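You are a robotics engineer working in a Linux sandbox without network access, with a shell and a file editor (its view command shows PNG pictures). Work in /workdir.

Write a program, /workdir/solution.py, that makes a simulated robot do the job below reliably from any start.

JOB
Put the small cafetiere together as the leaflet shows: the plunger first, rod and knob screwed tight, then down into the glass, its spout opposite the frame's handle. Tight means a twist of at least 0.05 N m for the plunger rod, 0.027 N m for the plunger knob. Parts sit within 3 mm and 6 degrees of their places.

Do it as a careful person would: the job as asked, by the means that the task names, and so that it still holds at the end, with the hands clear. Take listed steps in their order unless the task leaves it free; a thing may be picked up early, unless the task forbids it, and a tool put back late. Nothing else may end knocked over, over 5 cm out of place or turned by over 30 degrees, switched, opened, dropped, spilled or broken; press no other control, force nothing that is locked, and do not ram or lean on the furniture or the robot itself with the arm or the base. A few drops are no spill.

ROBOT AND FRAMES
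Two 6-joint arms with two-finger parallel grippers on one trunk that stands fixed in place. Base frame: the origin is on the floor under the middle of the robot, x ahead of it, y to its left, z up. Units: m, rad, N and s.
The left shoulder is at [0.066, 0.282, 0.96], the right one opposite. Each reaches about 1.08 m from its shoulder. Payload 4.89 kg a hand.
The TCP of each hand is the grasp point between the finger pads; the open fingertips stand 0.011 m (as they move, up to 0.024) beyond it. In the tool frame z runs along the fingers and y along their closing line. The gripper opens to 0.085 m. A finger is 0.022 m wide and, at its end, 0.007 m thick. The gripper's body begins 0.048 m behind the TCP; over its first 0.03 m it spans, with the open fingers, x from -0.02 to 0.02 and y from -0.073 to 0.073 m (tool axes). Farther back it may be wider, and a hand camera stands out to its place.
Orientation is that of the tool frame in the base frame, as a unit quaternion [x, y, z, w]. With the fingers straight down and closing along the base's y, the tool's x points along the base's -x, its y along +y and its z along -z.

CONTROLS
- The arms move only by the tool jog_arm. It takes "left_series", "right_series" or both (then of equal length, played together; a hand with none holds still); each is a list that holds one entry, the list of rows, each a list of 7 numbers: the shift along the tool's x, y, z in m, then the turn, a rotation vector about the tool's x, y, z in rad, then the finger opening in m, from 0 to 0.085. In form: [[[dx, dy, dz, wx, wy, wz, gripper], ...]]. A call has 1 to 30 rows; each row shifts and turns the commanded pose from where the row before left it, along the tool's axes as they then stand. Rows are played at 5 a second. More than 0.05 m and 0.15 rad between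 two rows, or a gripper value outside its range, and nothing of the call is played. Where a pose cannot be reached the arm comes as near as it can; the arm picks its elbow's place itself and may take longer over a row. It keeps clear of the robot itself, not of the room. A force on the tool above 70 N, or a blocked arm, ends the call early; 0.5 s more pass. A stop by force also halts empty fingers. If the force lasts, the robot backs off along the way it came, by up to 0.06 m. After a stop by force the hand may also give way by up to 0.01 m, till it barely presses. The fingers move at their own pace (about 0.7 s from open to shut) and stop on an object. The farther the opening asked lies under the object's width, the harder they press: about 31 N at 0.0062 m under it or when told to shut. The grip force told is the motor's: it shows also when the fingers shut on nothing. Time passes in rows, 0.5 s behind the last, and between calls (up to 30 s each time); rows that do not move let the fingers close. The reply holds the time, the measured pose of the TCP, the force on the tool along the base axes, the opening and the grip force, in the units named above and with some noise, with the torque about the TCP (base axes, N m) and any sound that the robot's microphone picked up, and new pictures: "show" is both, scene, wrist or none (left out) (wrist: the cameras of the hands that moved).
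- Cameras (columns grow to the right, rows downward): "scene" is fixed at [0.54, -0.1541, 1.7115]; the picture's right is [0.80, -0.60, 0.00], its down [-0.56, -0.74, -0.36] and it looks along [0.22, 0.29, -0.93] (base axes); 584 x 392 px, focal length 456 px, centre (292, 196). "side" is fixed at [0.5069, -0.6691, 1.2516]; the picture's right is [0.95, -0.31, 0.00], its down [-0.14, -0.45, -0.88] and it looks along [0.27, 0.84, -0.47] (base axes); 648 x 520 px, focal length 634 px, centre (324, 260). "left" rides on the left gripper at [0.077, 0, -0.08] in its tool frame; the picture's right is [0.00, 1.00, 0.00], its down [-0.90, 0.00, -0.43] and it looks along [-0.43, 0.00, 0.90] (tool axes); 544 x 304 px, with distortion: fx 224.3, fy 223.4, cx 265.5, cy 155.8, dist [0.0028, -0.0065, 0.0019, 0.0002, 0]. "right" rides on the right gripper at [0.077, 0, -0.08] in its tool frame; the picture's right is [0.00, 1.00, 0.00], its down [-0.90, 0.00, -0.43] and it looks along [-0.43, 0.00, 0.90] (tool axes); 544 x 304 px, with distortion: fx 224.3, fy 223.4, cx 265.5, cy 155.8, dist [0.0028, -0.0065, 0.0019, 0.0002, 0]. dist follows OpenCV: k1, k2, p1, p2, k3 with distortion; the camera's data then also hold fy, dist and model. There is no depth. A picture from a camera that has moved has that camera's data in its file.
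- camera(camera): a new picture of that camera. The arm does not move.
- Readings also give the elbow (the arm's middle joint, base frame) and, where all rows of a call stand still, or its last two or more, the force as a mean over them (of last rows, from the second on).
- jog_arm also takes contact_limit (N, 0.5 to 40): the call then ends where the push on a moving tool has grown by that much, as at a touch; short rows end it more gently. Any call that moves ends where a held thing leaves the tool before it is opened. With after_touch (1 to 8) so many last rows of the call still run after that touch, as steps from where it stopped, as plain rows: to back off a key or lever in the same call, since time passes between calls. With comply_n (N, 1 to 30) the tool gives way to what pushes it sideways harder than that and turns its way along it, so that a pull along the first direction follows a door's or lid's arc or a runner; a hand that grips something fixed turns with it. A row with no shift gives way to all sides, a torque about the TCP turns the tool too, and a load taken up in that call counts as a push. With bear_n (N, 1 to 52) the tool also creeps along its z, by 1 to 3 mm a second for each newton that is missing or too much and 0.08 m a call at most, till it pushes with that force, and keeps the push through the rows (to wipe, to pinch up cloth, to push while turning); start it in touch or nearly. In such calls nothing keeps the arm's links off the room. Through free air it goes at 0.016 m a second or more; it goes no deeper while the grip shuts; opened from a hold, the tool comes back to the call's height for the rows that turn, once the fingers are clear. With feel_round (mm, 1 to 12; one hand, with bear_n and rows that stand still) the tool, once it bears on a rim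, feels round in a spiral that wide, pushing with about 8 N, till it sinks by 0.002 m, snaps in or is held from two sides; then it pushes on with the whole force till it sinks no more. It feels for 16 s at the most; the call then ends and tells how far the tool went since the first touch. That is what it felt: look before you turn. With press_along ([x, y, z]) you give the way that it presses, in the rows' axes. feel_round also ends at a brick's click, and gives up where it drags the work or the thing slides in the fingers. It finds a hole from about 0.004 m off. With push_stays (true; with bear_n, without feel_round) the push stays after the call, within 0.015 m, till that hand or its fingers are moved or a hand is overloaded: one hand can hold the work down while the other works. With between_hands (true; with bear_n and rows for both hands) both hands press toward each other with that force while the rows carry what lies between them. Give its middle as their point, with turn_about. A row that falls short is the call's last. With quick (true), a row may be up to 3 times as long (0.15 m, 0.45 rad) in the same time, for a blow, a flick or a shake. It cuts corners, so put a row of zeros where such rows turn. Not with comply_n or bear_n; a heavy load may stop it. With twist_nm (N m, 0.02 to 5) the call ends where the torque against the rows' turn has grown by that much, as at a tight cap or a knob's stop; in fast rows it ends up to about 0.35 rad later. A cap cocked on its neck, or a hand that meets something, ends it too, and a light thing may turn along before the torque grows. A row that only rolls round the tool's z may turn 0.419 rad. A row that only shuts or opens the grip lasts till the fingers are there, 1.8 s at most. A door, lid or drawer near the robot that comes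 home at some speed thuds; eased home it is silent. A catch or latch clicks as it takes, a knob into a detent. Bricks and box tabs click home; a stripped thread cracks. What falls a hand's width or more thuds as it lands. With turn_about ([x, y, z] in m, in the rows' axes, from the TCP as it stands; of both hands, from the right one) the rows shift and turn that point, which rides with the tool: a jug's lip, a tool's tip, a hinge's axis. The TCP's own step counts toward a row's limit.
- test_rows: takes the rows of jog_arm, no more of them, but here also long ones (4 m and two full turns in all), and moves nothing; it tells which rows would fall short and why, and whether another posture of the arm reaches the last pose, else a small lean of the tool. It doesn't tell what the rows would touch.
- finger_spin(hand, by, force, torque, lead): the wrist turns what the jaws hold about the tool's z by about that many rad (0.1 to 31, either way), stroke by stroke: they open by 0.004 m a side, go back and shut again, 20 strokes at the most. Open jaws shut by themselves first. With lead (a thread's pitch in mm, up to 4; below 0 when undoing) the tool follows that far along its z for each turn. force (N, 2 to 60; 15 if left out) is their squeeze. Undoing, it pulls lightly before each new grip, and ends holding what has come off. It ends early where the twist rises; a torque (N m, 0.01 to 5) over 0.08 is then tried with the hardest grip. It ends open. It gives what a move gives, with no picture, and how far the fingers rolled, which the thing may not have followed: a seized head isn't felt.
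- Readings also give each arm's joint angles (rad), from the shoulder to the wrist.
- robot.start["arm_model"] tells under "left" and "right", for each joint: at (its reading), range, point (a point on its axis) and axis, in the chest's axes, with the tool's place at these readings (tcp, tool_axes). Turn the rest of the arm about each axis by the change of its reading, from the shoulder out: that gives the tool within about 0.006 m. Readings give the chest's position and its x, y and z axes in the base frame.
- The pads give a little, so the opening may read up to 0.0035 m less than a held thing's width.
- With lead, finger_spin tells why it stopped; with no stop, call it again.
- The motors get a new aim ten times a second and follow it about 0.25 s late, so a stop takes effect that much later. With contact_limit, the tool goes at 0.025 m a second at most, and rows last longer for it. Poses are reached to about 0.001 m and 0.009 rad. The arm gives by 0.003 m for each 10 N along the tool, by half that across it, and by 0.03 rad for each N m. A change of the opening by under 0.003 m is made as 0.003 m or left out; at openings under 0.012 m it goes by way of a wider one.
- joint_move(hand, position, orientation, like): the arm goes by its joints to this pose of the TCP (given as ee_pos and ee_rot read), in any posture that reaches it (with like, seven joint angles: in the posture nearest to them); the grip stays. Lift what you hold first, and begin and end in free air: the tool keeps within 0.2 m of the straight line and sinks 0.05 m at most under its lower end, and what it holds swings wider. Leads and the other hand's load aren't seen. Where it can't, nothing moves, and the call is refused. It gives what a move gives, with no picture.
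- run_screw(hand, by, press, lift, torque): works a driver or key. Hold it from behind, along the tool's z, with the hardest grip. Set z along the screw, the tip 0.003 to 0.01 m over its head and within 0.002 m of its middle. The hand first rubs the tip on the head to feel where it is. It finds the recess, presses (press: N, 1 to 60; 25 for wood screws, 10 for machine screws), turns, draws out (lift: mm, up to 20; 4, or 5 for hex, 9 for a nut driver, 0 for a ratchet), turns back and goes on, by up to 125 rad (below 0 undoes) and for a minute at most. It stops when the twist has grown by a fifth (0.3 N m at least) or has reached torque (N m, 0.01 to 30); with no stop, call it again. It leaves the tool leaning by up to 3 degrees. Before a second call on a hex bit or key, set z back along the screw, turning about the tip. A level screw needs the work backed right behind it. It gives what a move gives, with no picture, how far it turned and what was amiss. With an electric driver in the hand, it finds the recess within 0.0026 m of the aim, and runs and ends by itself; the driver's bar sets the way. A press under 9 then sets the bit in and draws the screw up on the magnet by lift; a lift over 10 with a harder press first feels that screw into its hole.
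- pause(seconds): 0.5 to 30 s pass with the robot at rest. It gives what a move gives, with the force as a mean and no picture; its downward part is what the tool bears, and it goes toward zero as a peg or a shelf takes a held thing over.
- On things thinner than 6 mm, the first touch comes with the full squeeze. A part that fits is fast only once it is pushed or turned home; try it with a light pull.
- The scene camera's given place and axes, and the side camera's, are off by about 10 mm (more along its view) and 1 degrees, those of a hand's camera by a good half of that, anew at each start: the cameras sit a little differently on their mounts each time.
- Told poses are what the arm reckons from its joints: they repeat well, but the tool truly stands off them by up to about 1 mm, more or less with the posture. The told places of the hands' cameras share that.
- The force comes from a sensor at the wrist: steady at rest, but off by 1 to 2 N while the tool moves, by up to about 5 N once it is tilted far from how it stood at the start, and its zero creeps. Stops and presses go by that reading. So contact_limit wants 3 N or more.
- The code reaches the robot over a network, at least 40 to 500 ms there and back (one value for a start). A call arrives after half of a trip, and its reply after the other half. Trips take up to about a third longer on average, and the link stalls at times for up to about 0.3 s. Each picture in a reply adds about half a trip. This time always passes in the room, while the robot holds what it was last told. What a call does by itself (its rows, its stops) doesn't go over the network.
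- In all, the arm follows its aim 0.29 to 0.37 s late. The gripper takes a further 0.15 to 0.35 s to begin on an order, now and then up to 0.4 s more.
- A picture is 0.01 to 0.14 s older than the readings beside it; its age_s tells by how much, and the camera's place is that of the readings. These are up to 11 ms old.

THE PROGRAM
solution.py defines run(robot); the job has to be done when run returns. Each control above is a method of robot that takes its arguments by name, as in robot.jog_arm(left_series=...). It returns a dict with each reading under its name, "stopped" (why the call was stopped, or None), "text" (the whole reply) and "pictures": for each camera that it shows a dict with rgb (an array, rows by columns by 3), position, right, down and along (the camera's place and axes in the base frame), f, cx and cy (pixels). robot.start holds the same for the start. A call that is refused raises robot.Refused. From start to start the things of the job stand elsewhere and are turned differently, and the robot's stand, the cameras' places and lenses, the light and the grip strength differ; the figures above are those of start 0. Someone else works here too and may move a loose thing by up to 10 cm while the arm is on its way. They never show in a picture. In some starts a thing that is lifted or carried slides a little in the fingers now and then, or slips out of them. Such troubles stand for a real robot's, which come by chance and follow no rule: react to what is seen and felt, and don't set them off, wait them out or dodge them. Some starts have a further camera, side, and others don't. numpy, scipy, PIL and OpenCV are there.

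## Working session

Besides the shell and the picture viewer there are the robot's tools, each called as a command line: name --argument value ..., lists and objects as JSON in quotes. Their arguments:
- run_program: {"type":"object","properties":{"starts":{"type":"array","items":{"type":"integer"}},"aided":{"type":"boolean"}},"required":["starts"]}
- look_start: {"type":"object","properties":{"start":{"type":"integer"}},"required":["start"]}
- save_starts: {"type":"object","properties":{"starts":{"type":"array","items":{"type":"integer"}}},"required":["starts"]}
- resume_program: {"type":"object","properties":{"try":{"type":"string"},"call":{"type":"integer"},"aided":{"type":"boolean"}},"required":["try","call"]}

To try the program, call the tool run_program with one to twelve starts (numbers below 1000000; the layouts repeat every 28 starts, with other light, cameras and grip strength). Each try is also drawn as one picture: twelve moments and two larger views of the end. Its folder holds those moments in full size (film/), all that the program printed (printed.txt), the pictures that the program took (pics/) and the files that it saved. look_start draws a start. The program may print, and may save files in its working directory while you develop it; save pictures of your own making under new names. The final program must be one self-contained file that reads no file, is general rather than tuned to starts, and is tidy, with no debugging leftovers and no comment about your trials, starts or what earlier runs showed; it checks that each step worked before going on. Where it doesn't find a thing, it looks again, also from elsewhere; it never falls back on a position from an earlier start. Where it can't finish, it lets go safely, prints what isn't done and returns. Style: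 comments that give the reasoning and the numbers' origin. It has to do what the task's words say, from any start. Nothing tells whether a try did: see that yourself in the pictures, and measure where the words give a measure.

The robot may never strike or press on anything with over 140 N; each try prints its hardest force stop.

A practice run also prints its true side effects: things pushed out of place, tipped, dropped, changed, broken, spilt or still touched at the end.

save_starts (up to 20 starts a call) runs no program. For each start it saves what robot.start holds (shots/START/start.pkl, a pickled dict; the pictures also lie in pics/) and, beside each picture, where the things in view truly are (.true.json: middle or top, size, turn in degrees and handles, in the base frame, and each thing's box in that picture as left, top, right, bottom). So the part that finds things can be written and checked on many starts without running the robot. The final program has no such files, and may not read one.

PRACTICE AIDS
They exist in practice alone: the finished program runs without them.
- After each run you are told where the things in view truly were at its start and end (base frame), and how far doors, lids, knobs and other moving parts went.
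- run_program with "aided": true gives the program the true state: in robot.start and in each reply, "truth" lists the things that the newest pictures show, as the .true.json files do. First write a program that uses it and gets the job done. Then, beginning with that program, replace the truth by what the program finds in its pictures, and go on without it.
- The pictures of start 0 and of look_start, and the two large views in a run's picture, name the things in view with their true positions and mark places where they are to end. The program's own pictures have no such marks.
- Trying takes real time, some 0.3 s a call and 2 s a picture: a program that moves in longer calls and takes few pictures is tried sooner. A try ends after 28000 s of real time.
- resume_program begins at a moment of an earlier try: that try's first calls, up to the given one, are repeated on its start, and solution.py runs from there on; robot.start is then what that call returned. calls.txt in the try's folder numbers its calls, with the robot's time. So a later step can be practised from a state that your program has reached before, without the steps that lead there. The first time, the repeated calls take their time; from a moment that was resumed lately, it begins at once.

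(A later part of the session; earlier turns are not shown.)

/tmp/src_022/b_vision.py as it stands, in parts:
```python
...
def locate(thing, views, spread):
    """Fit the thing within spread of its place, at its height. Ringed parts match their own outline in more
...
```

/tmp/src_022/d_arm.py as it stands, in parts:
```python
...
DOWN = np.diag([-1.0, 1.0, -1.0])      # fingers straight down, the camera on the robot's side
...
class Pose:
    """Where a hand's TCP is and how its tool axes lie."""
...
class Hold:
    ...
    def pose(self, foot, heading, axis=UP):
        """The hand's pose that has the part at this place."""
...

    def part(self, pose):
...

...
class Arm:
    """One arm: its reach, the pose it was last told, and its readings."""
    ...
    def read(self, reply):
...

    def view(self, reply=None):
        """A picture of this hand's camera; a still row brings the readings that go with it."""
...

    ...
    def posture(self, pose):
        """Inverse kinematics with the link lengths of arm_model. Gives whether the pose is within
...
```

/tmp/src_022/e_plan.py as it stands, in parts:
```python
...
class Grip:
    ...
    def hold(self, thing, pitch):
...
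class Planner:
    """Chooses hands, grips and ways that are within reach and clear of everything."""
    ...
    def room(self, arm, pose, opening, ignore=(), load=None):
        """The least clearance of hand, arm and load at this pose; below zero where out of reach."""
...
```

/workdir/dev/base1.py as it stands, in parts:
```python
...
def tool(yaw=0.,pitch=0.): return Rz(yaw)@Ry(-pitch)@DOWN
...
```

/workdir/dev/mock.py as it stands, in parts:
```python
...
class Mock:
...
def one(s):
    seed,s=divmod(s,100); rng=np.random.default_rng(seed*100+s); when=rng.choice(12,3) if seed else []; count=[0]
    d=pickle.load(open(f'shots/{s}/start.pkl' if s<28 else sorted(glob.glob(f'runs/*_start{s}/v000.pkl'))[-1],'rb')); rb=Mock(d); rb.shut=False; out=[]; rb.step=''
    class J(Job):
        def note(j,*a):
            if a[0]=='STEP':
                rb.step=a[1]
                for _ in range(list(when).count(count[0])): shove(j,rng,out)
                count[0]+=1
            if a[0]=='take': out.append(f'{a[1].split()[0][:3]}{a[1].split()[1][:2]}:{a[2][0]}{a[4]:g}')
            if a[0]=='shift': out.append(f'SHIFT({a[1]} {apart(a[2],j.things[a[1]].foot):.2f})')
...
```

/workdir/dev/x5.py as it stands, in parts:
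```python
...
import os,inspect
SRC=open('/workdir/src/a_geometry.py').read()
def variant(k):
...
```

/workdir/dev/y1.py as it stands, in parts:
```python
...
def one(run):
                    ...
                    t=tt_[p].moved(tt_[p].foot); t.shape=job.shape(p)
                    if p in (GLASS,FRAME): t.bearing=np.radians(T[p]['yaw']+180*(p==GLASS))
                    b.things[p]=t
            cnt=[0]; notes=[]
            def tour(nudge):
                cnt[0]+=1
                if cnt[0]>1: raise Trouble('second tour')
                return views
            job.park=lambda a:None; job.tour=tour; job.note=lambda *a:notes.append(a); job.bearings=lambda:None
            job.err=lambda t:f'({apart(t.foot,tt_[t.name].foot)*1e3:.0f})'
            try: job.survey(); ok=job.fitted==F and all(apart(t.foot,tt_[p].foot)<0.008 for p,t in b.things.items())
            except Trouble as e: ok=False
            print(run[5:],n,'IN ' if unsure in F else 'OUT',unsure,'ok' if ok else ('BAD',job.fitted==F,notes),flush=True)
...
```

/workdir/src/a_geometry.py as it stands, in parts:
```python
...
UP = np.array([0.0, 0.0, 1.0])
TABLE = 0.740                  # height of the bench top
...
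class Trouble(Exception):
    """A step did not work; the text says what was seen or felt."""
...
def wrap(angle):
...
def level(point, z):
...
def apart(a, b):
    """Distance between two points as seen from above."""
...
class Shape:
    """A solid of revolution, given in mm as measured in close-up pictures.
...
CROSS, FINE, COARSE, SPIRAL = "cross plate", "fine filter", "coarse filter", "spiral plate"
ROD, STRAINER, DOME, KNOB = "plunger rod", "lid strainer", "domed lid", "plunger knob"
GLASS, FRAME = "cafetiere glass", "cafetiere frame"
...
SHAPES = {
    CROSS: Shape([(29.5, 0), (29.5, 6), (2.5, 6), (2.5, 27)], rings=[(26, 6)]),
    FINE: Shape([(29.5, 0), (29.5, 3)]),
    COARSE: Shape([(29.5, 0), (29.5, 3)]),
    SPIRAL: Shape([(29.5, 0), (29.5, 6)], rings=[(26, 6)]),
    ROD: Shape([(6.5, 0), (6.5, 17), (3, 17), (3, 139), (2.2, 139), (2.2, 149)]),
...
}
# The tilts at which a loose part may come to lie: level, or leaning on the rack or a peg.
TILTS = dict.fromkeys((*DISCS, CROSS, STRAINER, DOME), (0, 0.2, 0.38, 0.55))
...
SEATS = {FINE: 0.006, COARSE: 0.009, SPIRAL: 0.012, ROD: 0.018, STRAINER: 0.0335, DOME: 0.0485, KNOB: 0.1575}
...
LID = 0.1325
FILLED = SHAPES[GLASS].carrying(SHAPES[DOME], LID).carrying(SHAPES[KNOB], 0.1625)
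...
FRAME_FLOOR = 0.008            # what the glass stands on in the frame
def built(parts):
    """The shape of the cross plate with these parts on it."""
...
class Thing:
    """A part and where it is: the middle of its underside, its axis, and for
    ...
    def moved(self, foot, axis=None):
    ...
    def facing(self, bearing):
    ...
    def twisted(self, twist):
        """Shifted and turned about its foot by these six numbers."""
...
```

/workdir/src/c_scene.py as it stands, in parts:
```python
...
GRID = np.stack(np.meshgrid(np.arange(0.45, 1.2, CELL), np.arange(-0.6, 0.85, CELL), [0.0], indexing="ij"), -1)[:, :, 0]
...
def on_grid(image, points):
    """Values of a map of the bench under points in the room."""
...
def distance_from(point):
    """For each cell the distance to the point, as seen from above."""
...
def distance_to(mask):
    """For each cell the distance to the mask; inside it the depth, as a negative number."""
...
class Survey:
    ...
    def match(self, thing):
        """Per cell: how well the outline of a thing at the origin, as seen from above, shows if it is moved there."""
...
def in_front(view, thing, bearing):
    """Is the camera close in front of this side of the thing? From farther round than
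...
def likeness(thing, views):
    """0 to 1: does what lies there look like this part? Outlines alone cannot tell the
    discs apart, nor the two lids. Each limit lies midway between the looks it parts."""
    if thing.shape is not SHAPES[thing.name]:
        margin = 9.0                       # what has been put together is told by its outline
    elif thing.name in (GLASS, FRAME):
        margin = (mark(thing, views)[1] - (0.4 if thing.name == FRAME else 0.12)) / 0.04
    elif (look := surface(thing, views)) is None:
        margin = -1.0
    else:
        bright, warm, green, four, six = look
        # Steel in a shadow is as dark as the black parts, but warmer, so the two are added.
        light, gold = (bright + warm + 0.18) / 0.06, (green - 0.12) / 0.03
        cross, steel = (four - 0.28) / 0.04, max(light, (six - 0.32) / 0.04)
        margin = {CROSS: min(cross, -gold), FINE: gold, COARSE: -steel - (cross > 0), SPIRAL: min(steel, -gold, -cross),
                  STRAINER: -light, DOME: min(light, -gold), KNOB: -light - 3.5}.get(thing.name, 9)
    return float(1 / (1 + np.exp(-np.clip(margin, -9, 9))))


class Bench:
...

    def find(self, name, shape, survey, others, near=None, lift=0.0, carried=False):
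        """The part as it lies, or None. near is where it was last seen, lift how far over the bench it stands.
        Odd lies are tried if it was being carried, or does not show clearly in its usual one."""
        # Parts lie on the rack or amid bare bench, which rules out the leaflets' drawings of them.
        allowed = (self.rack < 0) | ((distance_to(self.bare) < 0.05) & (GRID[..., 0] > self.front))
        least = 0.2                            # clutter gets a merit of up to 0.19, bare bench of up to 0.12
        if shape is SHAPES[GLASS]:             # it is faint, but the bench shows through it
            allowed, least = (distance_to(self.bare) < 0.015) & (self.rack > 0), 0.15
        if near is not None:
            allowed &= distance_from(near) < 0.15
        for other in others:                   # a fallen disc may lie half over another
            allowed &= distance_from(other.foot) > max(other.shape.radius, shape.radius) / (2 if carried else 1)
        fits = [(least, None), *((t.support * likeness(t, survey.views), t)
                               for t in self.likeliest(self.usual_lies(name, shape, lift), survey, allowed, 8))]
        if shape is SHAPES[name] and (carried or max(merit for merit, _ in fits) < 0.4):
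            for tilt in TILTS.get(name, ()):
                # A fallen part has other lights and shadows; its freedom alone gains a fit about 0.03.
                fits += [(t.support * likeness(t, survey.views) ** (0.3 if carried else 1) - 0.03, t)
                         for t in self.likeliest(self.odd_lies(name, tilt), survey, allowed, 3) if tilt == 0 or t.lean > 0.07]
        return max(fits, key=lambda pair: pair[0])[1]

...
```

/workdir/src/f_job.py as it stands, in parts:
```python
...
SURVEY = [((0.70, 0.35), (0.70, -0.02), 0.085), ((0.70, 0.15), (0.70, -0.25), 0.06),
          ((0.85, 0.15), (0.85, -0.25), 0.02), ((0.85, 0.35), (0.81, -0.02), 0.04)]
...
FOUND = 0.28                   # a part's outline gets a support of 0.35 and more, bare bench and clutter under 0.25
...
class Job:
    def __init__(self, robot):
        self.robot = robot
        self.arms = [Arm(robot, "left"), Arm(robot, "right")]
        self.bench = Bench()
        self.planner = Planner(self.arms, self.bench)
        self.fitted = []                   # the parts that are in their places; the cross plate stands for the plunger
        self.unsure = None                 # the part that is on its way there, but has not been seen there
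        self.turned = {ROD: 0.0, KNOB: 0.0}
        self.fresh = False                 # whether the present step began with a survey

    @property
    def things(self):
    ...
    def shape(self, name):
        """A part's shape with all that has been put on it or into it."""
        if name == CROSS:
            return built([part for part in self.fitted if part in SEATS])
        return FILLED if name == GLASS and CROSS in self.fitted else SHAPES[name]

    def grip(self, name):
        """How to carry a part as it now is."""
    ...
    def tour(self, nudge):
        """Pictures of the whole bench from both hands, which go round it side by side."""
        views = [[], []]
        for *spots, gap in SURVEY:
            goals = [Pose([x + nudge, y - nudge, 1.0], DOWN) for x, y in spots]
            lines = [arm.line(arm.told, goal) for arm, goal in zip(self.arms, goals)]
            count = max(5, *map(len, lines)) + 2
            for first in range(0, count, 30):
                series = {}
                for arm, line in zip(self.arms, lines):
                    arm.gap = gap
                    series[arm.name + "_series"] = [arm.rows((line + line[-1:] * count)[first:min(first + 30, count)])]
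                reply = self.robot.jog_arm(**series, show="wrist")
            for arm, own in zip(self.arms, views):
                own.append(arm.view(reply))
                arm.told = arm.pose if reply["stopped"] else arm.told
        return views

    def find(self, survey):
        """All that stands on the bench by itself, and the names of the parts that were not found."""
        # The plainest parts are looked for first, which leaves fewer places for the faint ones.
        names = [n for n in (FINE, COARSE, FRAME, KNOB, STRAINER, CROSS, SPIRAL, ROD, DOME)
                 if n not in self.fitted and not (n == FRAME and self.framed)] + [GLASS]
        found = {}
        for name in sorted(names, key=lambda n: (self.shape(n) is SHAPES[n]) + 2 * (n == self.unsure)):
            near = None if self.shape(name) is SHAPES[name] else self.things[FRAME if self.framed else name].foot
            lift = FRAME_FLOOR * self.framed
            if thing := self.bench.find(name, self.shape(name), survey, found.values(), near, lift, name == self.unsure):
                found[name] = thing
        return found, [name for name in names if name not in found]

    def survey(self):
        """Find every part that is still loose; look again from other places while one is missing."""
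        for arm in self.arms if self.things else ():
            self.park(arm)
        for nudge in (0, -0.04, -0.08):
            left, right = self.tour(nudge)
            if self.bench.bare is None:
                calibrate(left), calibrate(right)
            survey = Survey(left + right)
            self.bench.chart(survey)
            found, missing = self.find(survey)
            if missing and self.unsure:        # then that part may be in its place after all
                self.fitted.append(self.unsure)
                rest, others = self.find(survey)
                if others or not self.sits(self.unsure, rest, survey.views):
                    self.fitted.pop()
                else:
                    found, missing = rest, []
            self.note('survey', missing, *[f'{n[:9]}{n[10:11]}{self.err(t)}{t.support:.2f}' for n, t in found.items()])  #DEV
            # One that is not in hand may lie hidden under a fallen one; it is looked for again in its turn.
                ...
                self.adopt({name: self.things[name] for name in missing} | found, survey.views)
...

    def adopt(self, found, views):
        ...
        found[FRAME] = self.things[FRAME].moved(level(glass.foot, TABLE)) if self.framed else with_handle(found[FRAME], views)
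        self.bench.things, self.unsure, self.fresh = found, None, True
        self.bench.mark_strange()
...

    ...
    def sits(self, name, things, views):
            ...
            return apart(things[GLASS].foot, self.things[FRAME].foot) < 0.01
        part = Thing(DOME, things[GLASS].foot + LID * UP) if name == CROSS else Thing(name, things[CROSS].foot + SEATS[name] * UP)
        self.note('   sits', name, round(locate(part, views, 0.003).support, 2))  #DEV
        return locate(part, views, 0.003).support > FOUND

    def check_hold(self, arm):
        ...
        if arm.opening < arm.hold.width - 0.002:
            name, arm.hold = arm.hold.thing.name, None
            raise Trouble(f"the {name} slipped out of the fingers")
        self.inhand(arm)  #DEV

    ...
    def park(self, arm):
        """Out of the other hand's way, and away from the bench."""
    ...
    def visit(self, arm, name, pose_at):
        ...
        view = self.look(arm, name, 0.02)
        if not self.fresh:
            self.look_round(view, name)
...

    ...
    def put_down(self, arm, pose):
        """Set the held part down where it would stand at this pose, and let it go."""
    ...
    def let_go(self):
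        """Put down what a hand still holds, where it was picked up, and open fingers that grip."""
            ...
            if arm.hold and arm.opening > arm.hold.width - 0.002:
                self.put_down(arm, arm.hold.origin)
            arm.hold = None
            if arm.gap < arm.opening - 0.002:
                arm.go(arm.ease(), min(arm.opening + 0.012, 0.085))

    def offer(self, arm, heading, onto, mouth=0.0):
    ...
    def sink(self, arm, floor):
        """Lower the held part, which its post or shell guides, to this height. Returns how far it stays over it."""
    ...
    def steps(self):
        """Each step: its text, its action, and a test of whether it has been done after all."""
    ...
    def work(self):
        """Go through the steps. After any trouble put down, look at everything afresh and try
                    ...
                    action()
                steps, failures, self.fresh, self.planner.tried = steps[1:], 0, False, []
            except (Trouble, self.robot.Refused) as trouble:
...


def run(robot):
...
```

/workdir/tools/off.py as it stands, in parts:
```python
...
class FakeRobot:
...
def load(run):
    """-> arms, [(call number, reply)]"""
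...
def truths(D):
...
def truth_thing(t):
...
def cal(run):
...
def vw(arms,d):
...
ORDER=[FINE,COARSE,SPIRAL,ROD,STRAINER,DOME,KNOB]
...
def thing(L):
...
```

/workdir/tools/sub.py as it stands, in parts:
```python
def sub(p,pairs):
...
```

```bash
cd /workdir && cat > dev/y4.py <<'E'
exec(open('/workdir/tools/off.py').read())
S={r:Shape([(r,0),(r,24)]) for r in (18.5,20,21.5)}
def one(run):
    try: arms,D=cal(run)
    except Exception as e: return []
    if not all(k in D and len(D[k]['pictures'])==2 for k in (1,2,3,4)): return []
    T=truths([(k,d) for k,d in D.items() if k<=4])
    if KNOB not in T or 'ring burr' not in T: return []
    V=[arms[h].view(D[k]) for h in arms for k in (1,2,3,4)]; out=[]
    for n in (KNOB,'ring burr'):
        t=locate(Thing(KNOB,level(T[n]['centre'],TABLE)),V,.012)
        out.append((run[5:],n,t.support*likeness(t,V),*[locate(Thing(KNOB,t.foot,shape=s),V,.012).support for s in S.values()],T[n].get('size')))
    return out
if __name__=='__main__':
    from multiprocessing import Pool
    R=sum(Pool(2).map(one,sorted(glob.glob('runs/01[6-9]_*')+glob.glob('runs/02*')),1),[])
    print(R[1])
    for n in (KNOB,'ring burr'):
        A=np.array([r[2:6] for r in R if r[1]==n and r[2]>.15]); print(n,len(A)); print(np.percentile(A,[0,5,25,50,75,95,100],axis=0).T)
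E
OMP_NUM_THREADS=1 python dev/y4.py
```

```text
('016_start1', 'ring burr', 0.3644176440255166, 0.37179517526229117, 0.3543015076552081, 0.5837670760145027, [0.044, 0.044, 0.024])
plunger knob 73
[[0.44 0.49 0.57 0.66 0.7  0.75 0.8 ]
 [0.03 0.04 0.06 0.12 0.14 0.15 0.18]
 [0.03 0.04 0.04 0.05 0.11 0.14 0.18]
 [0.02 0.02 0.03 0.04 0.05 0.12 0.15]]
ring burr 73
[[0.23 0.26 0.32 0.36 0.4  0.46 0.53]
 [0.18 0.24 0.32 0.36 0.39 0.42 0.44]
 [0.2  0.25 0.33 0.37 0.39 0.44 0.48]
 [0.43 0.47 0.57 0.62 0.66 0.7  0.73]]
```

```bash
cd /workdir && python - <<'E'
exec(open('tools/sub.py').read())
sub('src/a_geometry.py',[
("# The tilts at which a loose","BURR = Shape([(22, 0), (22, 24)])      # a part of the coffee mill beside the job; its dark hole looks like the knob\n# The tilts at which a loose"),
])
sub('src/c_scene.py',[
('''STRAINER: -light, DOME: min(light, -gold), KNOB: -light - 3.5}.get(thing.name, 9)
''','''STRAINER: -light, DOME: min(light, -gold), KNOB: -light - 3.5}.get(thing.name, 9)
        if thing.name == KNOB:
            margin = min(margin, (0.3 - locate(Thing(KNOB, thing.foot, shape=BURR), views, 0.012).support) / 0.03)
'''),
(('    def find(self, name, shape, survey, others, near=None','        least = 0.2 '),
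'''    def find(self, name, shape, survey, others, area, lift, carried):
        """The part as it lies within this area of the map, lift over the bench, or None.
        Odd lies are tried if it was being carried, or does not show clearly in its usual one."""
        # Parts lie on the rack or amid bare bench, which rules out the leaflets' drawings of them.
        allowed = (self.rack < 0) | ((distance_to(self.bare) < 0.05) & (GRID[..., 0] > self.front))
'''),
('''        if near is not None:
            allowed &= distance_from(near) < 0.15
''','''        allowed &= area
'''),
])
sub('src/f_job.py',[
("        self.fresh = False                 # whether the present step began with a survey\n","        self.tours = 0                     # how often the whole bench has been looked at in the present step\n"),
('''        views = [[], []]
''','''        views, self.tours = [[], []], self.tours + 1
'''),
(('            near = None if self.shape(name)','                found[name] = thing'),
'''            shape, last, area = self.shape(name), self.things.get(FRAME if self.framed else name), True
            if last:           # someone may move a part by 0.1; a single one is looked for farther off each time
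                area = distance_from(last.foot) < 0.15 * (self.tours if shape is SHAPES[name] else 1)
            if thing := self.bench.find(name, shape, survey, found.values(), area, FRAME_FLOOR * self.framed, name == self.unsure):
'''),
("self.bench.things, self.unsure, self.fresh = found, None, True","self.bench.things, self.unsure = found, None"),
("if not self.fresh:","if not self.tours:"),
("steps, failures, self.fresh, self.planner.tried = steps[1:], 0, False, []","steps, failures, self.tours, self.planner.tried = steps[1:], 0, 0, []"),
('''            name, arm.hold = arm.hold.thing.name, None
            raise Trouble(f"the {name} slipped out of the fingers")
''','''            raise Trouble(f"the {arm.hold.thing.name} slipped out of the fingers")
'''),
('''                self.put_down(arm, arm.hold.origin)
            arm.hold = None
''','''                self.put_down(arm, arm.hold.origin)
            elif arm.hold:                     # it has fallen, and is looked for under the hand
                self.things[arm.hold.thing.name] = arm.hold.thing.moved(level(arm.pose.tcp, TABLE))
            arm.hold = None
'''),
])
E
grep -n "def find" -A22 src/c_scene.py | head -30; grep -n "def find" -A16 src/f_job.py
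cat > dev/y5.py <<'E'
# sits: support and likeness of a part at its seat, present or absent, close looks and surveys
exec(open('/workdir/tools/off.py').read())
def one(run):
    arms,D=cal(run); out=[]; seen=set()
    for l in open(run+'/log.txt'):
        m=re.match(r'\[(\d+) [^]]*\] +(survey|sits|look cross)',l)
        if not m: continue
        n=int(m[1]); kind=m[2]
        if kind=='look cross' or n in seen or n not in D: continue
        seen.add(n)
        if len(D[n]['pictures'])==2:
            kind='survey'
            if not all(k in D and len(D[k]['pictures'])==2 for k in range(n-3,n+1)): continue
            V=[arms[h].view(D[k]) for h in arms for k in range(n-3,n+1)]
        else: V=[vw(arms,D[n])]
        T=truths([(k,d) for k,d in D.items() if k<=n]); c=truth_thing(T[CROSS])
        if c.foot[2]>TABLE+.001 or T[CROSS].get('tilt',0)>3: continue
        F=[p for p in ORDER if apart(T[p]['centre'],c.foot)<0.006]
        if F!=ORDER[:len(F)]: continue
        for present,G in ((True,F),(False,ORDER[:len(F)+1])):
            if not G or len(F)==7 and not present: continue
            s=locate(Thing(CROSS,c.foot,shape=built(G)),V,.006); p=locate(Thing(G[-1],s.foot+SEATS[G[-1]]*UP),V,.003)
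            out.append((run[5:],n,kind,G[-1],present,p.support,likeness(p,V)))
    return out
if __name__=='__main__':
    from multiprocessing import Pool
    R=sum(Pool(2).map(one,sorted(glob.glob('runs/01[89]_*')+glob.glob('runs/02[02]*')),1),[]); pickle.dump(R,open('/tmp/y5.pkl','wb'))
    for kind in ('sits','survey'):
      for p in ORDER:
        for pr in (True,False):
            A=np.array([r[5:] for r in R if r[2:5]==(kind,p,pr)]).reshape(-1,2)
            if len(A): print(kind,p,pr,len(A),'sup',np.percentile(A[:,0],[0,10,50,90,100]),'like',np.percentile(A[:,1],[0,10,50,90,100]))
E
OMP_NUM_THREADS=1 python dev/y5.py
```

```text
269:    def find(self, name, shape, survey, others, area, lift, carried):
270-        """The part as it lies within this area of the map, lift over the bench, or None.
271-        Odd lies are tried if it was being carried, or does not show clearly in its usual one."""
272-        # Parts lie on the rack or amid bare bench, which rules out the leaflets' drawings of them.
273-        allowed = (self.rack < 0) | ((distance_to(self.bare) < 0.05) & (GRID[..., 0] > self.front))
274-        least = 0.2                            # clutter gets a merit of up to 0.19, bare bench of up to 0.12
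275-        if shape is SHAPES[GLASS]:             # it is faint, but the bench shows through it
276-            allowed, least = (distance_to(self.bare) < 0.015) & (self.rack > 0), 0.15
277-        allowed &= area
278-        for other in others:                   # a fallen disc may lie half over another
279-            allowed &= distance_from(other.foot) > max(other.shape.radius, shape.radius) / (2 if carried else 1)
280-        fits = [(least, None), *((t.support * likeness(t, survey.views), t)
281-                               for t in self.likeliest(self.usual_lies(name, shape, lift), survey, allowed, 8))]
282-        if shape is SHAPES[name] and (carried or max(merit for merit, _ in fits) < 0.4):
283-            for tilt in TILTS.get(name, ()):
284-                # A fallen part has other lights and shadows; its freedom alone gains a fit about 0.03.
285-                fits += [(t.support * likeness(t, survey.views) ** (0.3 if carried else 1) - 0.03, t)
286-                         for t in self.likeliest(self.odd_lies(name, tilt), survey, allowed, 3) if tilt == 0 or t.lean > 0.07]
287-        return max(fits, key=lambda pair: pair[0])[1]
288-
289-    def columns(self, ignore=()):
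290-        return [c for name, thing in self.things.items() if name not in ignore for c in thing.columns()] + self.pegs
291-
69:    def find(self, survey):
70-        """All that stands on the bench by itself, and the names of the parts that were not found."""
71-        # The plainest parts are looked for first, which leaves fewer places for the faint ones.
72-        names = [n for n in (FINE, COARSE, FRAME, KNOB, STRAINER, CROSS, SPIRAL, ROD, DOME)
73-                 if n not in self.fitted and not (n == FRAME and self.framed)] + [GLASS]
74-        found = {}
75-        for name in sorted(names, key=lambda n: (self.shape(n) is SHAPES[n]) + 2 * (n == self.unsure)):
76-            shape, last, area = self.shape(name), self.things.get(FRAME if self.framed else name), True
77-            if last:           # someone may move a part by 0.1; a single one is looked for farther off each time
78-                area = distance_from(last.foot) < 0.15 * (self.tours if shape is SHAPES[name] else 1)
79-            if thing := self.bench.find(name, shape, survey, found.values(), area, FRAME_FLOOR * self.framed, name == self.unsure):
80-                found[name] = thing
81-        return found, [name for name in names if name not in found]
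82-
83-    def survey(self):
84-        """Find every part that is still loose; look again from other places while one is missing."""
85-        for arm in self.arms if self.things else ():
sits fine filter True 47 sup [0.37 0.43 0.61 0.73 0.86] like [0.99 0.99 1.   1.   1.  ]
sits coarse filter True 47 sup [0.52 0.57 0.67 0.73 0.76] like [0.9  0.98 1.   1.   1.  ]
sits coarse filter False 47 sup [0.23 0.28 0.38 0.5  0.7 ] like [0. 0. 0. 0. 0.]
sits spiral plate True 48 sup [0.42 0.54 0.61 0.72 0.78] like [0.96 0.98 0.99 0.99 1.  ]
sits spiral plate False 47 sup [0.21 0.22 0.26 0.31 0.36] like [0.   0.   0.   0.01 0.23]
sits plunger rod True 43 sup [0.25 0.36 0.41 0.47 0.5 ] like [1. 1. 1. 1. 1.]
sits plunger rod False 48 sup [0.09 0.11 0.13 0.16 0.3 ] like [0.27 0.27 0.27 0.27 1.  ]
sits lid strainer True 41 sup [0.44 0.47 0.51 0.55 0.59] like [1. 1. 1. 1. 1.]
sits lid strainer False 43 sup [0.1  0.13 0.17 0.21 0.26] like [0.02 0.05 0.6  0.89 0.97]
sits domed lid True 40 sup [0.44 0.52 0.58 0.65 0.67] like [0.98 0.98 0.99 0.99 0.99]
sits domed lid False 41 sup [0.16 0.21 0.23 0.26 0.27] like [0. 0. 0. 0. 0.]
sits plunger knob True 39 sup [0.6  0.68 0.8  0.89 0.93] like [0.82 0.99 1.   1.   1.  ]
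sits plunger knob False 40 sup [0.01 0.05 0.09 0.23 0.35] like [0.   0.   0.   0.01 0.57]
survey fine filter True 3 sup [0.64 0.64 0.66 0.7  0.7 ] like [0.99 0.99 0.99 0.99 0.99]
survey fine filter False 74 sup [0.32 0.38 0.5  0.56 0.66] like [0.01 0.02 0.02 0.02 0.02]
survey coarse filter True 5 sup [0.48 0.48 0.56 0.58 0.58] like [0.98 0.98 0.99 1.   1.  ]
survey coarse filter False 3 sup [0.5  0.5  0.51 0.57 0.59] like [0. 0. 0. 0. 0.]
survey spiral plate True 13 sup [0.44 0.49 0.55 0.57 0.58] like [0.93 0.96 0.98 0.98 0.98]
survey spiral plate False 5 sup [0.26 0.26 0.27 0.29 0.29] like [0.   0.   0.   0.04 0.06]
survey plunger rod True 22 sup [0.27 0.28 0.36 0.4  0.44] like [1. 1. 1. 1. 1.]
survey plunger rod False 13 sup [0.07 0.08 0.1  0.11 0.14] like [1. 1. 1. 1. 1.]
survey lid strainer True 11 sup [0.38 0.39 0.47 0.51 0.53] like [1. 1. 1. 1. 1.]
survey lid strainer False 22 sup [0.09 0.1  0.13 0.16 0.17] like [0.   0.01 0.02 0.04 0.05]
survey domed lid True 10 sup [0.44 0.45 0.47 0.53 0.63] like [0.98 0.99 0.99 0.99 0.99]
survey domed lid False 11 sup [0.2  0.22 0.25 0.27 0.28] like [0. 0. 0. 0. 0.]
survey plunger knob True 11 sup [0.36 0.38 0.43 0.62 0.7 ] like [0.91 0.94 1.   1.   1.  ]
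survey plunger knob False 10 sup [0.01 0.02 0.03 0.09 0.09] like [0.   0.   0.   0.01 0.05]
```

```bash
cd /workdir && python - <<'E'
import pickle
R=pickle.load(open('/tmp/y5.pkl','rb'))
print([(r[0],r[1],r[2],r[3],round(r[5]*r[6],2)) for r in sorted([r for r in R if r[4]],key=lambda r:r[5]*r[6])[:6]])
print([(r[0],r[1],r[2],r[3],round(r[5]*r[6],2)) for r in sorted([r for r in R if not r[4]],key=lambda r:-r[5]*r[6])[:6]])
E
grep -h "sits cross" runs/0{19,20,22}_*/log.txt | awk '{print $NF}' | sort -n | tr '\n' ' '
```

```text
[('020_start104', 147, 'sits', 'plunger rod', 0.25), ('019_start72', 178, 'survey', 'plunger rod', 0.27), ('018_start48', 147, 'survey', 'plunger rod', 0.27), ('020_start104', 152, 'survey', 'plunger rod', 0.28), ('018_start46', 169, 'survey', 'plunger rod', 0.29), ('019_start72', 120, 'sits', 'plunger rod', 0.32)]
[('018_start42', 155, 'sits', 'plunger rod', 0.3), ('022_start149', 140, 'sits', 'lid strainer', 0.2), ('019_start63', 224, 'sits', 'plunger knob', 0.2), ('019_start79', 118, 'sits', 'lid strainer', 0.2), ('019_start66', 144, 'sits', 'lid strainer', 0.19), ('022_start143', 122, 'sits', 'lid strainer', 0.18)]
0.32 0.39 0.39 0.4 0.4 0.4 0.41 0.42 0.44 0.45 0.48 0.48 0.48 0.48 0.49 0.49 0.5 0.5 0.51 0.52 0.52 0.54 0.54 0.54 0.54 0.55 0.57 0.57 0.57 0.58 0.59 0.61 
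```

```bash
cd /workdir && python - <<'E'
exec(open('tools/sub.py').read())
sub('src/c_scene.py',[
('''        margin = {CROSS: min(cross, -gold), FINE: gold, COARSE: -steel - (cross > 0), SPIRAL: min(steel, -gold, -cross),
                  STRAINER: -light, DOME: min(light, -gold), KNOB: -light - 3.5}.get(thing.name, 9)
''','''        # On the bare bench the rod would hardly stand, and there the sides of glass and frame look like it.
        margin = {CROSS: min(cross, -gold), FINE: gold, COARSE: -steel - (cross > 0), SPIRAL: min(steel, -gold, -cross),
                  ROD: 9 if thing.foot[2] > TABLE else 1, STRAINER: -light, DOME: min(light, -gold),
                  KNOB: -light - 3.5}[thing.name]
'''),
("least = 0.2                            # clutter gets a merit of up to 0.19, bare bench of up to 0.12","least = 0.2                            # the parts get a merit of 0.23 and more, bare bench of up to 0.12"),
])
sub('src/f_job.py',[
('''        self.note('   sits', name, round(locate(part, views, 0.003).support, 2))  #DEV
        return locate(part, views, 0.003).support > FOUND
''','''        part = locate(part, views, 0.003)
        self.note('   sits', name, round(part.support, 2), round(likeness(part, views), 2))  #DEV
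        return part.support * likeness(part, views) > 0.23     # 0.25 and more if it is there, up to 0.2 if not
'''),
])
E
sed -i 's/job.park=lambda a:None; job.tour=tour/job.tours=1; job.park=lambda a:None; job.tour=tour/' dev/y1.py
cat > dev/y6.py <<'E'
exec(open('/workdir/tools/off.py').read())
out=[]
for run in sorted(glob.glob('runs/019_*')+glob.glob('runs/02[02]*')):
    ns=[int(re.match(r'\[(\d+)',l)[1]) for l in open(run+'/log.txt') if 'sits cross' in l]
    if not ns: continue
    arms,D=cal(run); n=ns[0]; V=[vw(arms,D[n])]; T=truths([(k,d) for k,d in D.items() if k<=n])
    g=truth_thing(T[GLASS]); g.shape=FILLED; g=locate(g,V,.006); p=locate(Thing(DOME,g.foot+LID*UP),V,.003); out.append((round(p.support*likeness(p,V),2),round(likeness(p,V),2)))
print(sorted(out)[:8])
E
OMP_NUM_THREADS=1 python dev/y6.py; OMP_NUM_THREADS=1 timeout 500 python dev/y1.py > /tmp/y1.txt 2>&1; grep -c ok$ /tmp/y1.txt; grep -v ok$ /tmp/y1.txt | cut -c1-330
```

```text
[(0.1, 0.27), (0.22, 0.57), (0.24, 0.59), (0.28, 0.56), (0.32, 0.86), (0.32, 0.99), (0.36, 0.62), (0.37, 0.92)]
39
018_start42 162 IN  spiral plate ('BAD', False, [('survey', ['spiral plate', 'plunger rod'], 'cross plae(0)0.44', 'cafetieref(1)0.43', 'plunger ko(1)0.65', 'lid straie(1)0.44', 'domed lid(1)0.58', 'cafetiereg(1)0.32')])
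018_start42 162 OUT plunger rod ('BAD', True, [('   sits', 'plunger rod', 0.14, 1.0), ('survey', ['plunger rod'], 'cross plae(0)0.48', 'cafetieref(1)0.43', 'plunger ko(1)0.65', 'lid straie(1)0.44', 'domed lid(1)0.58', 'cafetiereg(1)0.32')])
018_start46 169 IN  plunger rod ('BAD', False, [('survey', ['plunger knob', 'plunger rod'], 'cross plae(3)0.37', 'cafetieref(3)0.36', 'lid straie(2)0.44', 'domed lid(2)0.38', 'cafetiereg(2)0.31')])
018_start46 169 OUT lid strainer ('BAD', True, [('survey', ['plunger knob'], 'cross plae(2)0.34', 'cafetieref(3)0.36', 'domed lid(2)0.38', 'cafetiereg(2)0.31', 'lid straie(2)0.44')])
018_start49 52 IN  coarse filter ('BAD', False, [('survey', [], 'cross plae(1)0.46', 'cafetieref(0)0.38', 'plunger ko(1)0.45', 'lid straie(2)0.38', 'spiral plt(1)0.51', 'plunger rd(1)0.40', 'domed lid(2)0.45', 'cafetiereg(1)0.33', 'coarse fit(4)0.31')])
```

```bash
cd /workdir && python - <<'E'
exec(open('tools/sub.py').read())
sub('src/c_scene.py',[
('''        return max(fits, key=lambda pair: pair[0])[1]
''','''        outside = distance_to(allowed)         # a fit may have slid off onto another part
        return max(((merit, t) for merit, t in fits if not t or on_grid(outside, t.foot) < 0.005), key=lambda pair: pair[0])[1]
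'''),
])
sub('src/f_job.py',[
(('        part = Thing(DOME, things[GLASS].foot + LID','        self.note(\'   sits'),
'''        if name == CROSS:
            return locate(Thing(DOME, things[GLASS].foot + LID * UP), views, 0.003).support > FOUND
        part = locate(Thing(name, things[CROSS].foot + SEATS[name] * UP), views, 0.003)
'''),
('''                if others or not self.sits(self.unsure, rest, survey.views):
                    self.fitted.pop()
                else:
                    found, missing = rest, []
''','''                if len(others) < len(missing) and self.sits(self.unsure, self.things | rest, survey.views):
                    found, missing, self.unsure = rest, others, None
                else:
                    self.fitted.pop()
'''),
])
E
grep -n "def sits" -A11 src/f_job.py
cat > dev/faults.py <<'E'
# control-flow test: oracle perception, random faults
exec(open('/workdir/dev/mock.py').read().split("def one(s)")[0])
ALL=ORDER+[CROSS,GLASS]
def one(code):
    seed,s=divmod(code,100); rng=np.random.default_rng(code); P=lambda p:rng.random()<p
    d=pickle.load(open(f'shots/{s}/start.pkl','rb')); out=[]; B=pickle.load(open(f'/tmp/bench_{s}.pkl','rb'))
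    W={n:t.moved(t.foot) for n,t in B.things.items()}; F=[]
    for n,t in W.items(): t.shape=SHAPES[n]
    class M(Mock):
        def jog_arm(m,**k):
            r=Mock.jog_arm(m,**k)
            for h,a in m.arms.items():
                if a.hold and m.width.get(h) and h+'_series' in k and a.gap<m.width[h] and P(.012):
                    n=a.hold.thing.name; m.width[h]=0; r[h+'_opening']=m.r[h+'_opening']=a.gap; r['stopped']='left the tool'; out.append(f'[drop {n[-6:]}]')
                    p=a.hold.part(m.P[h]); land(n,p,True)
            return r
    def base(n): return W[{CROSS:GLASS,GLASS:FRAME}.get(n,CROSS)]
    def land(n,p,fell=False,turned=0):
        if len(F)<9 and n==ALL[len(F)] and apart(p.foot,base(n).foot)<.006 or n==GLASS and GLASS in F:
            if n not in F: F.append(n)
            if n==GLASS: W[n]=W[n].moved(level(W[FRAME].foot,TABLE+FRAME_FLOOR)).facing(W[n].bearing+turned)
        elif not fell and apart(p.foot,W[n].foot)>.01: W[n]=W[n].moved(level(p.foot,TABLE),UP).twisted(np.r_[np.zeros(5),turned])
        elif fell: job.fellback=n
    rb=M(d); rb.shut=False; rb.step=''
    class BB(Bench):
        def chart(b,sv): b.__dict__.update({k:v for k,v in B.__dict__.items() if k in('front','wall','bare','rack')})
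        def find(b,name,shape,survey,others,area,lift,carried):
            t=W[name]
            if name in F and name!=GLASS or name==GLASS and ((GLASS in F)!=(lift>0) or (CROSS in F)!=(shape is FILLED) and P(.5)) or P(.02): return None
            if area is not True and not on_grid(area,t.foot) and getattr(job,'fellback',None)!=name: return None
            return Thing(name,t.foot,t.axis,None,shape)
    class J(Job):
        def note(j,*a):
            if a[0]=='STEP': rb.step=a[1]
            if a[0]=='TROUBLE': out.append(f'!{rb.step[-14:]}: {str(a[1])[:44]}')
        def err(j,t): return 0
        def extra(j,t): return False
        def inhand(j,a): pass
        def sits(j,n,things,views):
            things[{CROSS:GLASS,GLASS:GLASS}.get(n,CROSS)]
            return n in F and not P(.15)
        def held(j,a): pass
        def bearings(j): pass
        def look_round(j,*a): pass
        def measure(j,name,views,spread):
            if P(.03) or apart(j.things[name].foot,W[name].foot)>.02: raise Trouble(f'{name} not there')
        def peck(j,arm,heading,meeting,depth,spacing=0.001,threaded=False):
            if P(.03): raise Trouble('no go')
            return Job.peck(j,arm,heading,meeting,depth,spacing)
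        def grasp(j,arm,hold,heading,grip):
            rb.width[arm.name]=grip.width; rb.shut=False; return Job.grasp(j,arm,hold,heading,grip)
        def release(j,arm):
            R=arm.pose.tool@arm.hold.origin.tool.T; land(arm.hold.thing.name,arm.hold.part(arm.pose),False,np.arctan2(R[1,0],R[0,0])); return Job.release(j,arm)
    globals().update(calibrate=lambda v:None,with_handle=lambda f,v:f.facing(W[FRAME].bearing),mark=lambda g,v:(W[g.name].bearing,1),handle_bearing=lambda *a:W[FRAME].bearing,
        spout_bearing=lambda g,v:W[GLASS].bearing if in_front(v,g,W[GLASS].bearing) else None)
    job=J(rb); job.bench=BB(); job.planner=Planner(job.arms,job.bench); rb.arms={a.name:a for a in job.arms}
    Arm.press=lambda *a:None; J.sink=lambda j,a,f:Job.sink(j,a,f)+.004
    import builtins; globals()['print']=lambda *a,**k:None
    try: left=job.work(); job.let_go(); [job.park(a) for a in job.arms]; res='ok' if not left and F==ALL and abs(wrap(W[GLASS].bearing-W[FRAME].bearing-np.pi))<.1 else f'FAIL {left[:1]} {len(F)} {len(job.fitted)} {wrap(W[GLASS].bearing-W[FRAME].bearing-np.pi):.2f}'
    except Exception: res='CRASH '+traceback.format_exc()[-500:]
    builtins.print(code,res,len(out),*([f'UNREACH{rb.bad}',rb.where] if rb.bad else []),*(out[-7:] if res!='ok' else []),flush=True)
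if __name__=='__main__':
    from multiprocessing import Pool
    a,b=map(int,sys.argv[1:3])
    Pool(2).map(one,[int(x) for x in sys.argv[3:]] or [100*k+s for k in range(a,b) for s in range(28)],1)
E
OMP_NUM_THREADS=1 timeout 570 python dev/faults.py 0 1 2>&1 | cut -c1-600
```

```text
195:    def sits(self, name, things, views):
196-        """Does this part show in its place?"""
197-        if name == GLASS:
198-            return apart(things[GLASS].foot, self.things[FRAME].foot) < 0.01
199-        if name == CROSS:
200-            return locate(Thing(DOME, things[GLASS].foot + LID * UP), views, 0.003).support > FOUND
201-        part = locate(Thing(name, things[CROSS].foot + SEATS[name] * UP), views, 0.003)
202-        self.note('   sits', name, round(part.support, 2), round(likeness(part, views), 2))  #DEV
203-        return part.support * likeness(part, views) > 0.23     # 0.25 and more if it is there, up to 0.2 if not
204-
205-    def check_hold(self, arm):
206-        """Is the part still in the fingers?"""
1 ok 5
0 ok 5
6 ok 5
5 ok 9
9 ok 6
17 ok 10
18 ok 5
20 ok 11
21 CRASH wrap(W[GLASS].bearing-W[FRAME].bearing-np.pi))<.1 else f'FAIL {left[:1]} {len(F)} {len(job.fitted)} {wrap(W[GLASS].bearing-W[FRAME].bearing-np.pi):.2f}'
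                                         ~~~~~~~~^^^
  File "/workdir/src/f_job.py", line 216, in park
    arm.go(*self.planner.route(arm, arm.rest))
            ~~~~~~~~~~~~~~~~~~^^^^^^^^^^^^^^^
  File "/workdir/src/e_plan.py", line 138, in route
    raise Trouble(f"the {arm.name} hand has no clear way")
Trouble: the left hand has no clear way
 7 [drop filter] !fine filter on: the fine filter slipped out of the fingers !arse filter on: the left hand has no clear way !arse filter on: the left hand has no clear way !arse filter on: the left hand has no clear way !arse filter on: the left hand has no clear way !arse filter on: the left hand has no clear way
24 ok 0
27 ok 8
13 FAIL ['put the domed lid on'] 5 5 2.51 6 !piral plate on: spiral plate not there !e domed lid on: no hand can get at the domed lid !e domed lid on: no hand can get at the domed lid !e domed lid on: no hand can get at the domed lid !e domed lid on: no hand can get at the domed lid !e domed lid on: no hand can get at the domed lid
multiprocessing.pool.RemoteTraceback: 
"""
Traceback (most recent call last):
  File "/workdir/dev/faults.py", line 6, in one
    d=pickle.load(open(f'shots/{s}/start.pkl','rb')); out=[]; B=pickle.load(open(f'/tmp/bench_{s}.pkl','rb'))
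                                                                            ~~~~^^^^^^^^^^^^^^^^^^^^^^^^^^^^
FileNotFoundError: [Errno 2] No such file or directory: '/tmp/bench_2.pkl'
"""

The above exception was the direct cause of the following exception:

Traceback (most recent call last):
  File "/workdir/dev/faults.py", line 65, in <module>
    Pool(2).map(one,[int(x) for x in sys.argv[3:]] or [100*k+s for k in range(a,b) for s in range(28)],1)
    ~~~~~~~~~~~^^^^^^^^^^^^^^^^^^^^^^^^^^^^^^^^^^^^^^^^^^^^^^^^^^^^^^^^^^^^^^^^^^^^^^^^^^^^^^^^^^^^^^^^^^
FileNotFoundError: [Errno 2] No such file or directory: '/tmp/bench_2.pkl'
```

```bash
cd /workdir && ls /tmp/bench_* | sed 's/.*_//; s/.pkl//' | sort -n | tr '\n' ' '; python - <<'E'
s=open('dev/faults.py').read()
s=s.replace("seed,s=divmod(code,100)","seed,s=divmod(code,1000)").replace("pickle.load(open(f'shots/{s}/start.pkl','rb'))","pickle.load(open(f'shots/{s}/start.pkl' if s<28 else sorted(glob.glob(f'runs/*_start{s}/v000.pkl'))[-1],'rb'))")
s=s.replace("[100*k+s for k in range(a,b) for s in range(28)]","[1000*k+s for k in range(a,b) for s in {int(f[11:-4])%28:int(f[11:-4]) for f in sorted(glob.glob('/tmp/bench_*.pkl'),key=lambda f:int(f[11:-4]))}.values()]")
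s=s.replace("            if a[0]=='TROUBLE':","            if a[0]=='TROUBLE' and os.environ.get('TB') and os.environ['TB'] in str(a[1]): traceback.print_exc(limit=-5); builtins.print([(x.name,x.told.tcp,x.told.tool[:,2],x.posture(x.told)[:3]) for x in j.arms],{n:(t.foot,t.axis) for n,t in j.things.items()}); pickle.dump((j.bench.__dict__,[x.told for x in j.arms]),open('/tmp/fault.pkl','wb')); raise KeyError\n            if a[0]=='TROUBLE':")
open('dev/faults.py','w').write(s)
E
TB="no clear way" python dev/faults.py 0 1 21 2>&1 | cut -c1-900 | head -24; TB="no hand can" python dev/faults.py 0 1 13 2>&1 | grep "left" | head -1 | cut -c1-900
```

```text
0 1 5 6 9 13 17 18 20 21 24 27 28 29 32 33 37 41 42 45 46 48 49 52 58 59 63 64 66 67 68 71 72 75 78 79 85 86 88 89 97 98 101 104 105 108 109 110 114 115 118 119 120 122 123 124 127 131 Traceback (most recent call last):
  File "/workdir/dev/faults.py", line 52, in grasp
    rb.width[arm.name]=grip.width; rb.shut=False; return Job.grasp(j,arm,hold,heading,grip)
                                                         ~~~~~~~~~^^^^^^^^^^^^^^^^^^^^^^^^^
  File "/workdir/src/f_job.py", line 239, in grasp
    thing = hold.thing = self.visit(arm, name, lambda t: hold.pose(t.foot, heading, t.axis))
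                         ~~~~~~~~~~^^^^^^^^^^^^^^^^^^^^^^^^^^^^^^^^^^^^^^^^^^^^^^^^^^^^^^^^^
  File "/workdir/src/f_job.py", line 221, in visit
    self.park(next(other for other in self.arms if other is not arm))
    ~~~~~~~~~^^^^^^^^^^^^^^^^^^^^^^^^^^^^^^^^^^^^^^^^^^^^^^^^^^^^^^^^
  File "/workdir/src/f_job.py", line 216, in park
    arm.go(*self.planner.route(arm, arm.rest))
            ~~~~~~~~~~~~~~~~~~^^^^^^^^^^^^^^^
  File "/workdir/src/e_plan.py", line 138, in route
    raise Trouble(f"the {arm.name} hand has no clear way")
Trouble: the left hand has no clear way
[('left', array([0.77, 0.43, 1.  ]), array([ 0.,  0., -1.]), (np.True_, np.float64(0.20293194098021158), np.float64(0.20293194098021158))), ('right', array([0.73, 0.06, 1.  ]), array([ 0., -0., -1.]), (np.True_, np.float64(0.45921178369871773), np.float64(0.4587410936560995)))] {'cross plate': (array([0.69, 0.2 , 0.74]), array([0., 0., 1.])), 'coarse filter': (array([ 0.71, -0.34,  0.77]), array([0., 0., 1.])), 'cafetiere frame': (array([0.73, 0.05, 0.74]), array([0., 0., 1.])), 'plunger knob': (array([ 0.74, -0.03,  0.74]), array([0., 0., 1.])), 'lid strainer': (array([ 0.83, -0.11,  0.74]), array([0.06, 0.08, 1.  ])), 'spiral plate': (array([ 0.7 , -0.18,  0.77]), array([0., 0., 1.])), 'plunger rod': (array([ 0.79, -0.34,  0.74]), array([0., 0., 1.])), 'domed lid': (array([ 0.93, -0.2 ,  0.74]), array([0., 0., 1.])), 'cafetiere glass': (array([0.93, 0.26, 0.74]), array([0., 0., 1.]))}
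21 CRASH ) for n,t in j.things.items()}); pickle.dump((j.bench.__dict__,[x.told for x in j.arms]),open('/tmp/fault.pkl','wb')); raise KeyError
                                                                                                                                                                                                                                                                                                                                                      ^^^^^^^^^^^^^^
KeyError
 2 [drop filter] !fine filter on: the fine filter slipped out of the fingers
[('left', array([0.71, 0.07, 0.96]), array([ 0.52,  0.  , -0.85]), (np.True_, np.float64(-0.3743708148684879), np.float64(-0.32345338113888056))), ('right', array([ 0.43, -0.46,  1.08]), array([-0., -0., -1.]), (np.True_, np.float64(-0.4735177695530786), np.float64(-0.4739011806812399)))] {'cross plate': (array([0.75, 0.07, 0.74]), array([0., 0., 1.])), 'cafetiere frame': (array([0.96, 0.5 , 0.74]), array([0., 0., 1.])), 'plunger knob': (array([0.77, 0.44, 0.74]), array([0., 0., 1.])), 'domed lid': (array([1.01, 0.09, 0.74]), array([0., 0., 1.])), 'cafetiere glass': (array([0.8 , 0.18, 0.74]), array([0., 0., 1.]))}
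```

```bash
cd /workdir && sed -i "s/        def find(b,name,shape,survey,others,area,lift,carried):/        def mark_strange(b): b.strange=B.strange\n&/" dev/faults.py && cat > dev/y7.py <<'E'
exec(open('/workdir/tools/off.py').read())
S={int(f[11:-4])%28:int(f[11:-4]) for f in sorted(glob.glob('/tmp/bench_*.pkl'),key=lambda f:int(f[11:-4]))}
for l,s in sorted(S.items()):
    d=pickle.load(open(f'shots/{s}/start.pkl' if s<28 else sorted(glob.glob(f'runs/*_start{s}/v000.pkl'))[-1],'rb')); b=pickle.load(open(f'/tmp/bench_{s}.pkl','rb'))
    arms=[Arm(FakeRobot(d),h) for h in('left','right')]; pl=Planner(arms,b); o=[]
    for dx,dy in ((0,0),(-.04,.04),(-.08,.08),(-.04,-.04),(-.08,-.08),(-.07,0)):
        o.append([min(pl.room(a,Pose([sp[i][0]+dx,sp[i][1]+dy,1.0],DOWN),sp[2]) for sp in SURVEY) for i,a in enumerate(arms)])
    print(l,round(b.wall,3),round(b.front,3),(np.array(o)*1000).round().astype(int).tolist())
E
python dev/y7.py
```

```text
0 0.677 0.59 [[106, 106], [109, 127], [77, 126], [139, 96], [176, 93], [144, 106]]
1 0.632 0.69 [[98, 127], [64, 140], [32, 146], [132, 110], [164, 106], [99, 146]]
2 0.68 0.593 [[99, 106], [99, 127], [80, 126], [99, 96], [94, 93], [94, 106]]
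3 0.727 0.59 [[93, 94], [106, 106], [115, 126], [106, 93], [115, 93], [106, 95]]
4 0.635 0.64 [[99, 127], [67, 127], [35, 143], [97, 116], [106, 106], [94, 126]]
5 0.73 0.64 [[99, 93], [99, 106], [94, 126], [99, 93], [94, 93], [94, 95]]
6 0.777 0.59 [[99, 93], [94, 93], [94, 106], [94, 88], [94, 93], [94, 93]]
7 0.727 0.593 [[99, 93], [99, 106], [94, 126], [90, 93], [94, 93], [94, 93]]
8 0.73 0.593 [[123, 93], [161, 106], [130, 126], [165, 93], [205, 93], [193, 94]]
9 0.627 0.64 [[93, 127], [59, 127], [27, 143], [127, 116], [159, 106], [94, 126]]
10 0.68 0.64 [[99, 106], [99, 127], [80, 126], [99, 100], [97, 93], [94, 106]]
11 0.68 0.593 [[99, 106], [94, 127], [80, 126], [94, 96], [94, 93], [94, 106]]
12 0.627 0.64 [[93, 127], [59, 127], [27, 140], [99, 114], [106, 105], [94, 126]]
13 0.777 0.69 [[190, 93], [202, 93], [177, 106], [212, 88], [206, 93], [212, 93]]
14 0.78 0.593 [[106, 93], [102, 93], [94, 106], [126, 88], [130, 93], [106, 93]]
15 0.68 0.64 [[145, 106], [112, 127], [80, 126], [180, 100], [211, 93], [146, 106]]
16 0.632 0.59 [[98, 127], [64, 127], [32, 126], [99, 108], [94, 106], [94, 126]]
17 0.63 0.593 [[95, 106], [62, 127], [30, 126], [97, 108], [94, 106], [94, 126]]
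18 0.727 0.59 [[127, 94], [119, 106], [105, 126], [126, 93], [146, 93], [125, 96]]
19 0.58 0.64 [[45, 127], [12, 137], [-20, 146], [80, 126], [111, 120], [46, 142]]
20 0.627 0.59 [[93, 120], [59, 127], [27, 126], [99, 113], [106, 106], [94, 126]]
21 0.58 0.59 [[45, 127], [12, 127], [-20, 146], [80, 126], [106, 125], [46, 126]]
22 0.68 0.593 [[99, 106], [99, 127], [80, 126], [99, 96], [94, 93], [94, 106]]
23 0.677 0.59 [[124, 106], [109, 127], [77, 126], [162, 96], [198, 93], [144, 106]]
24 0.627 0.69 [[93, 127], [59, 138], [27, 146], [127, 108], [159, 106], [94, 144]]
25 0.677 0.64 [[99, 106], [99, 127], [77, 126], [99, 98], [99, 93], [94, 106]]
26 0.73 0.59 [[90, 93], [94, 106], [94, 126], [97, 93], [94, 93], [94, 95]]
27 0.682 0.593 [[94, 106], [106, 127], [82, 126], [106, 96], [120, 93], [106, 106]]
```

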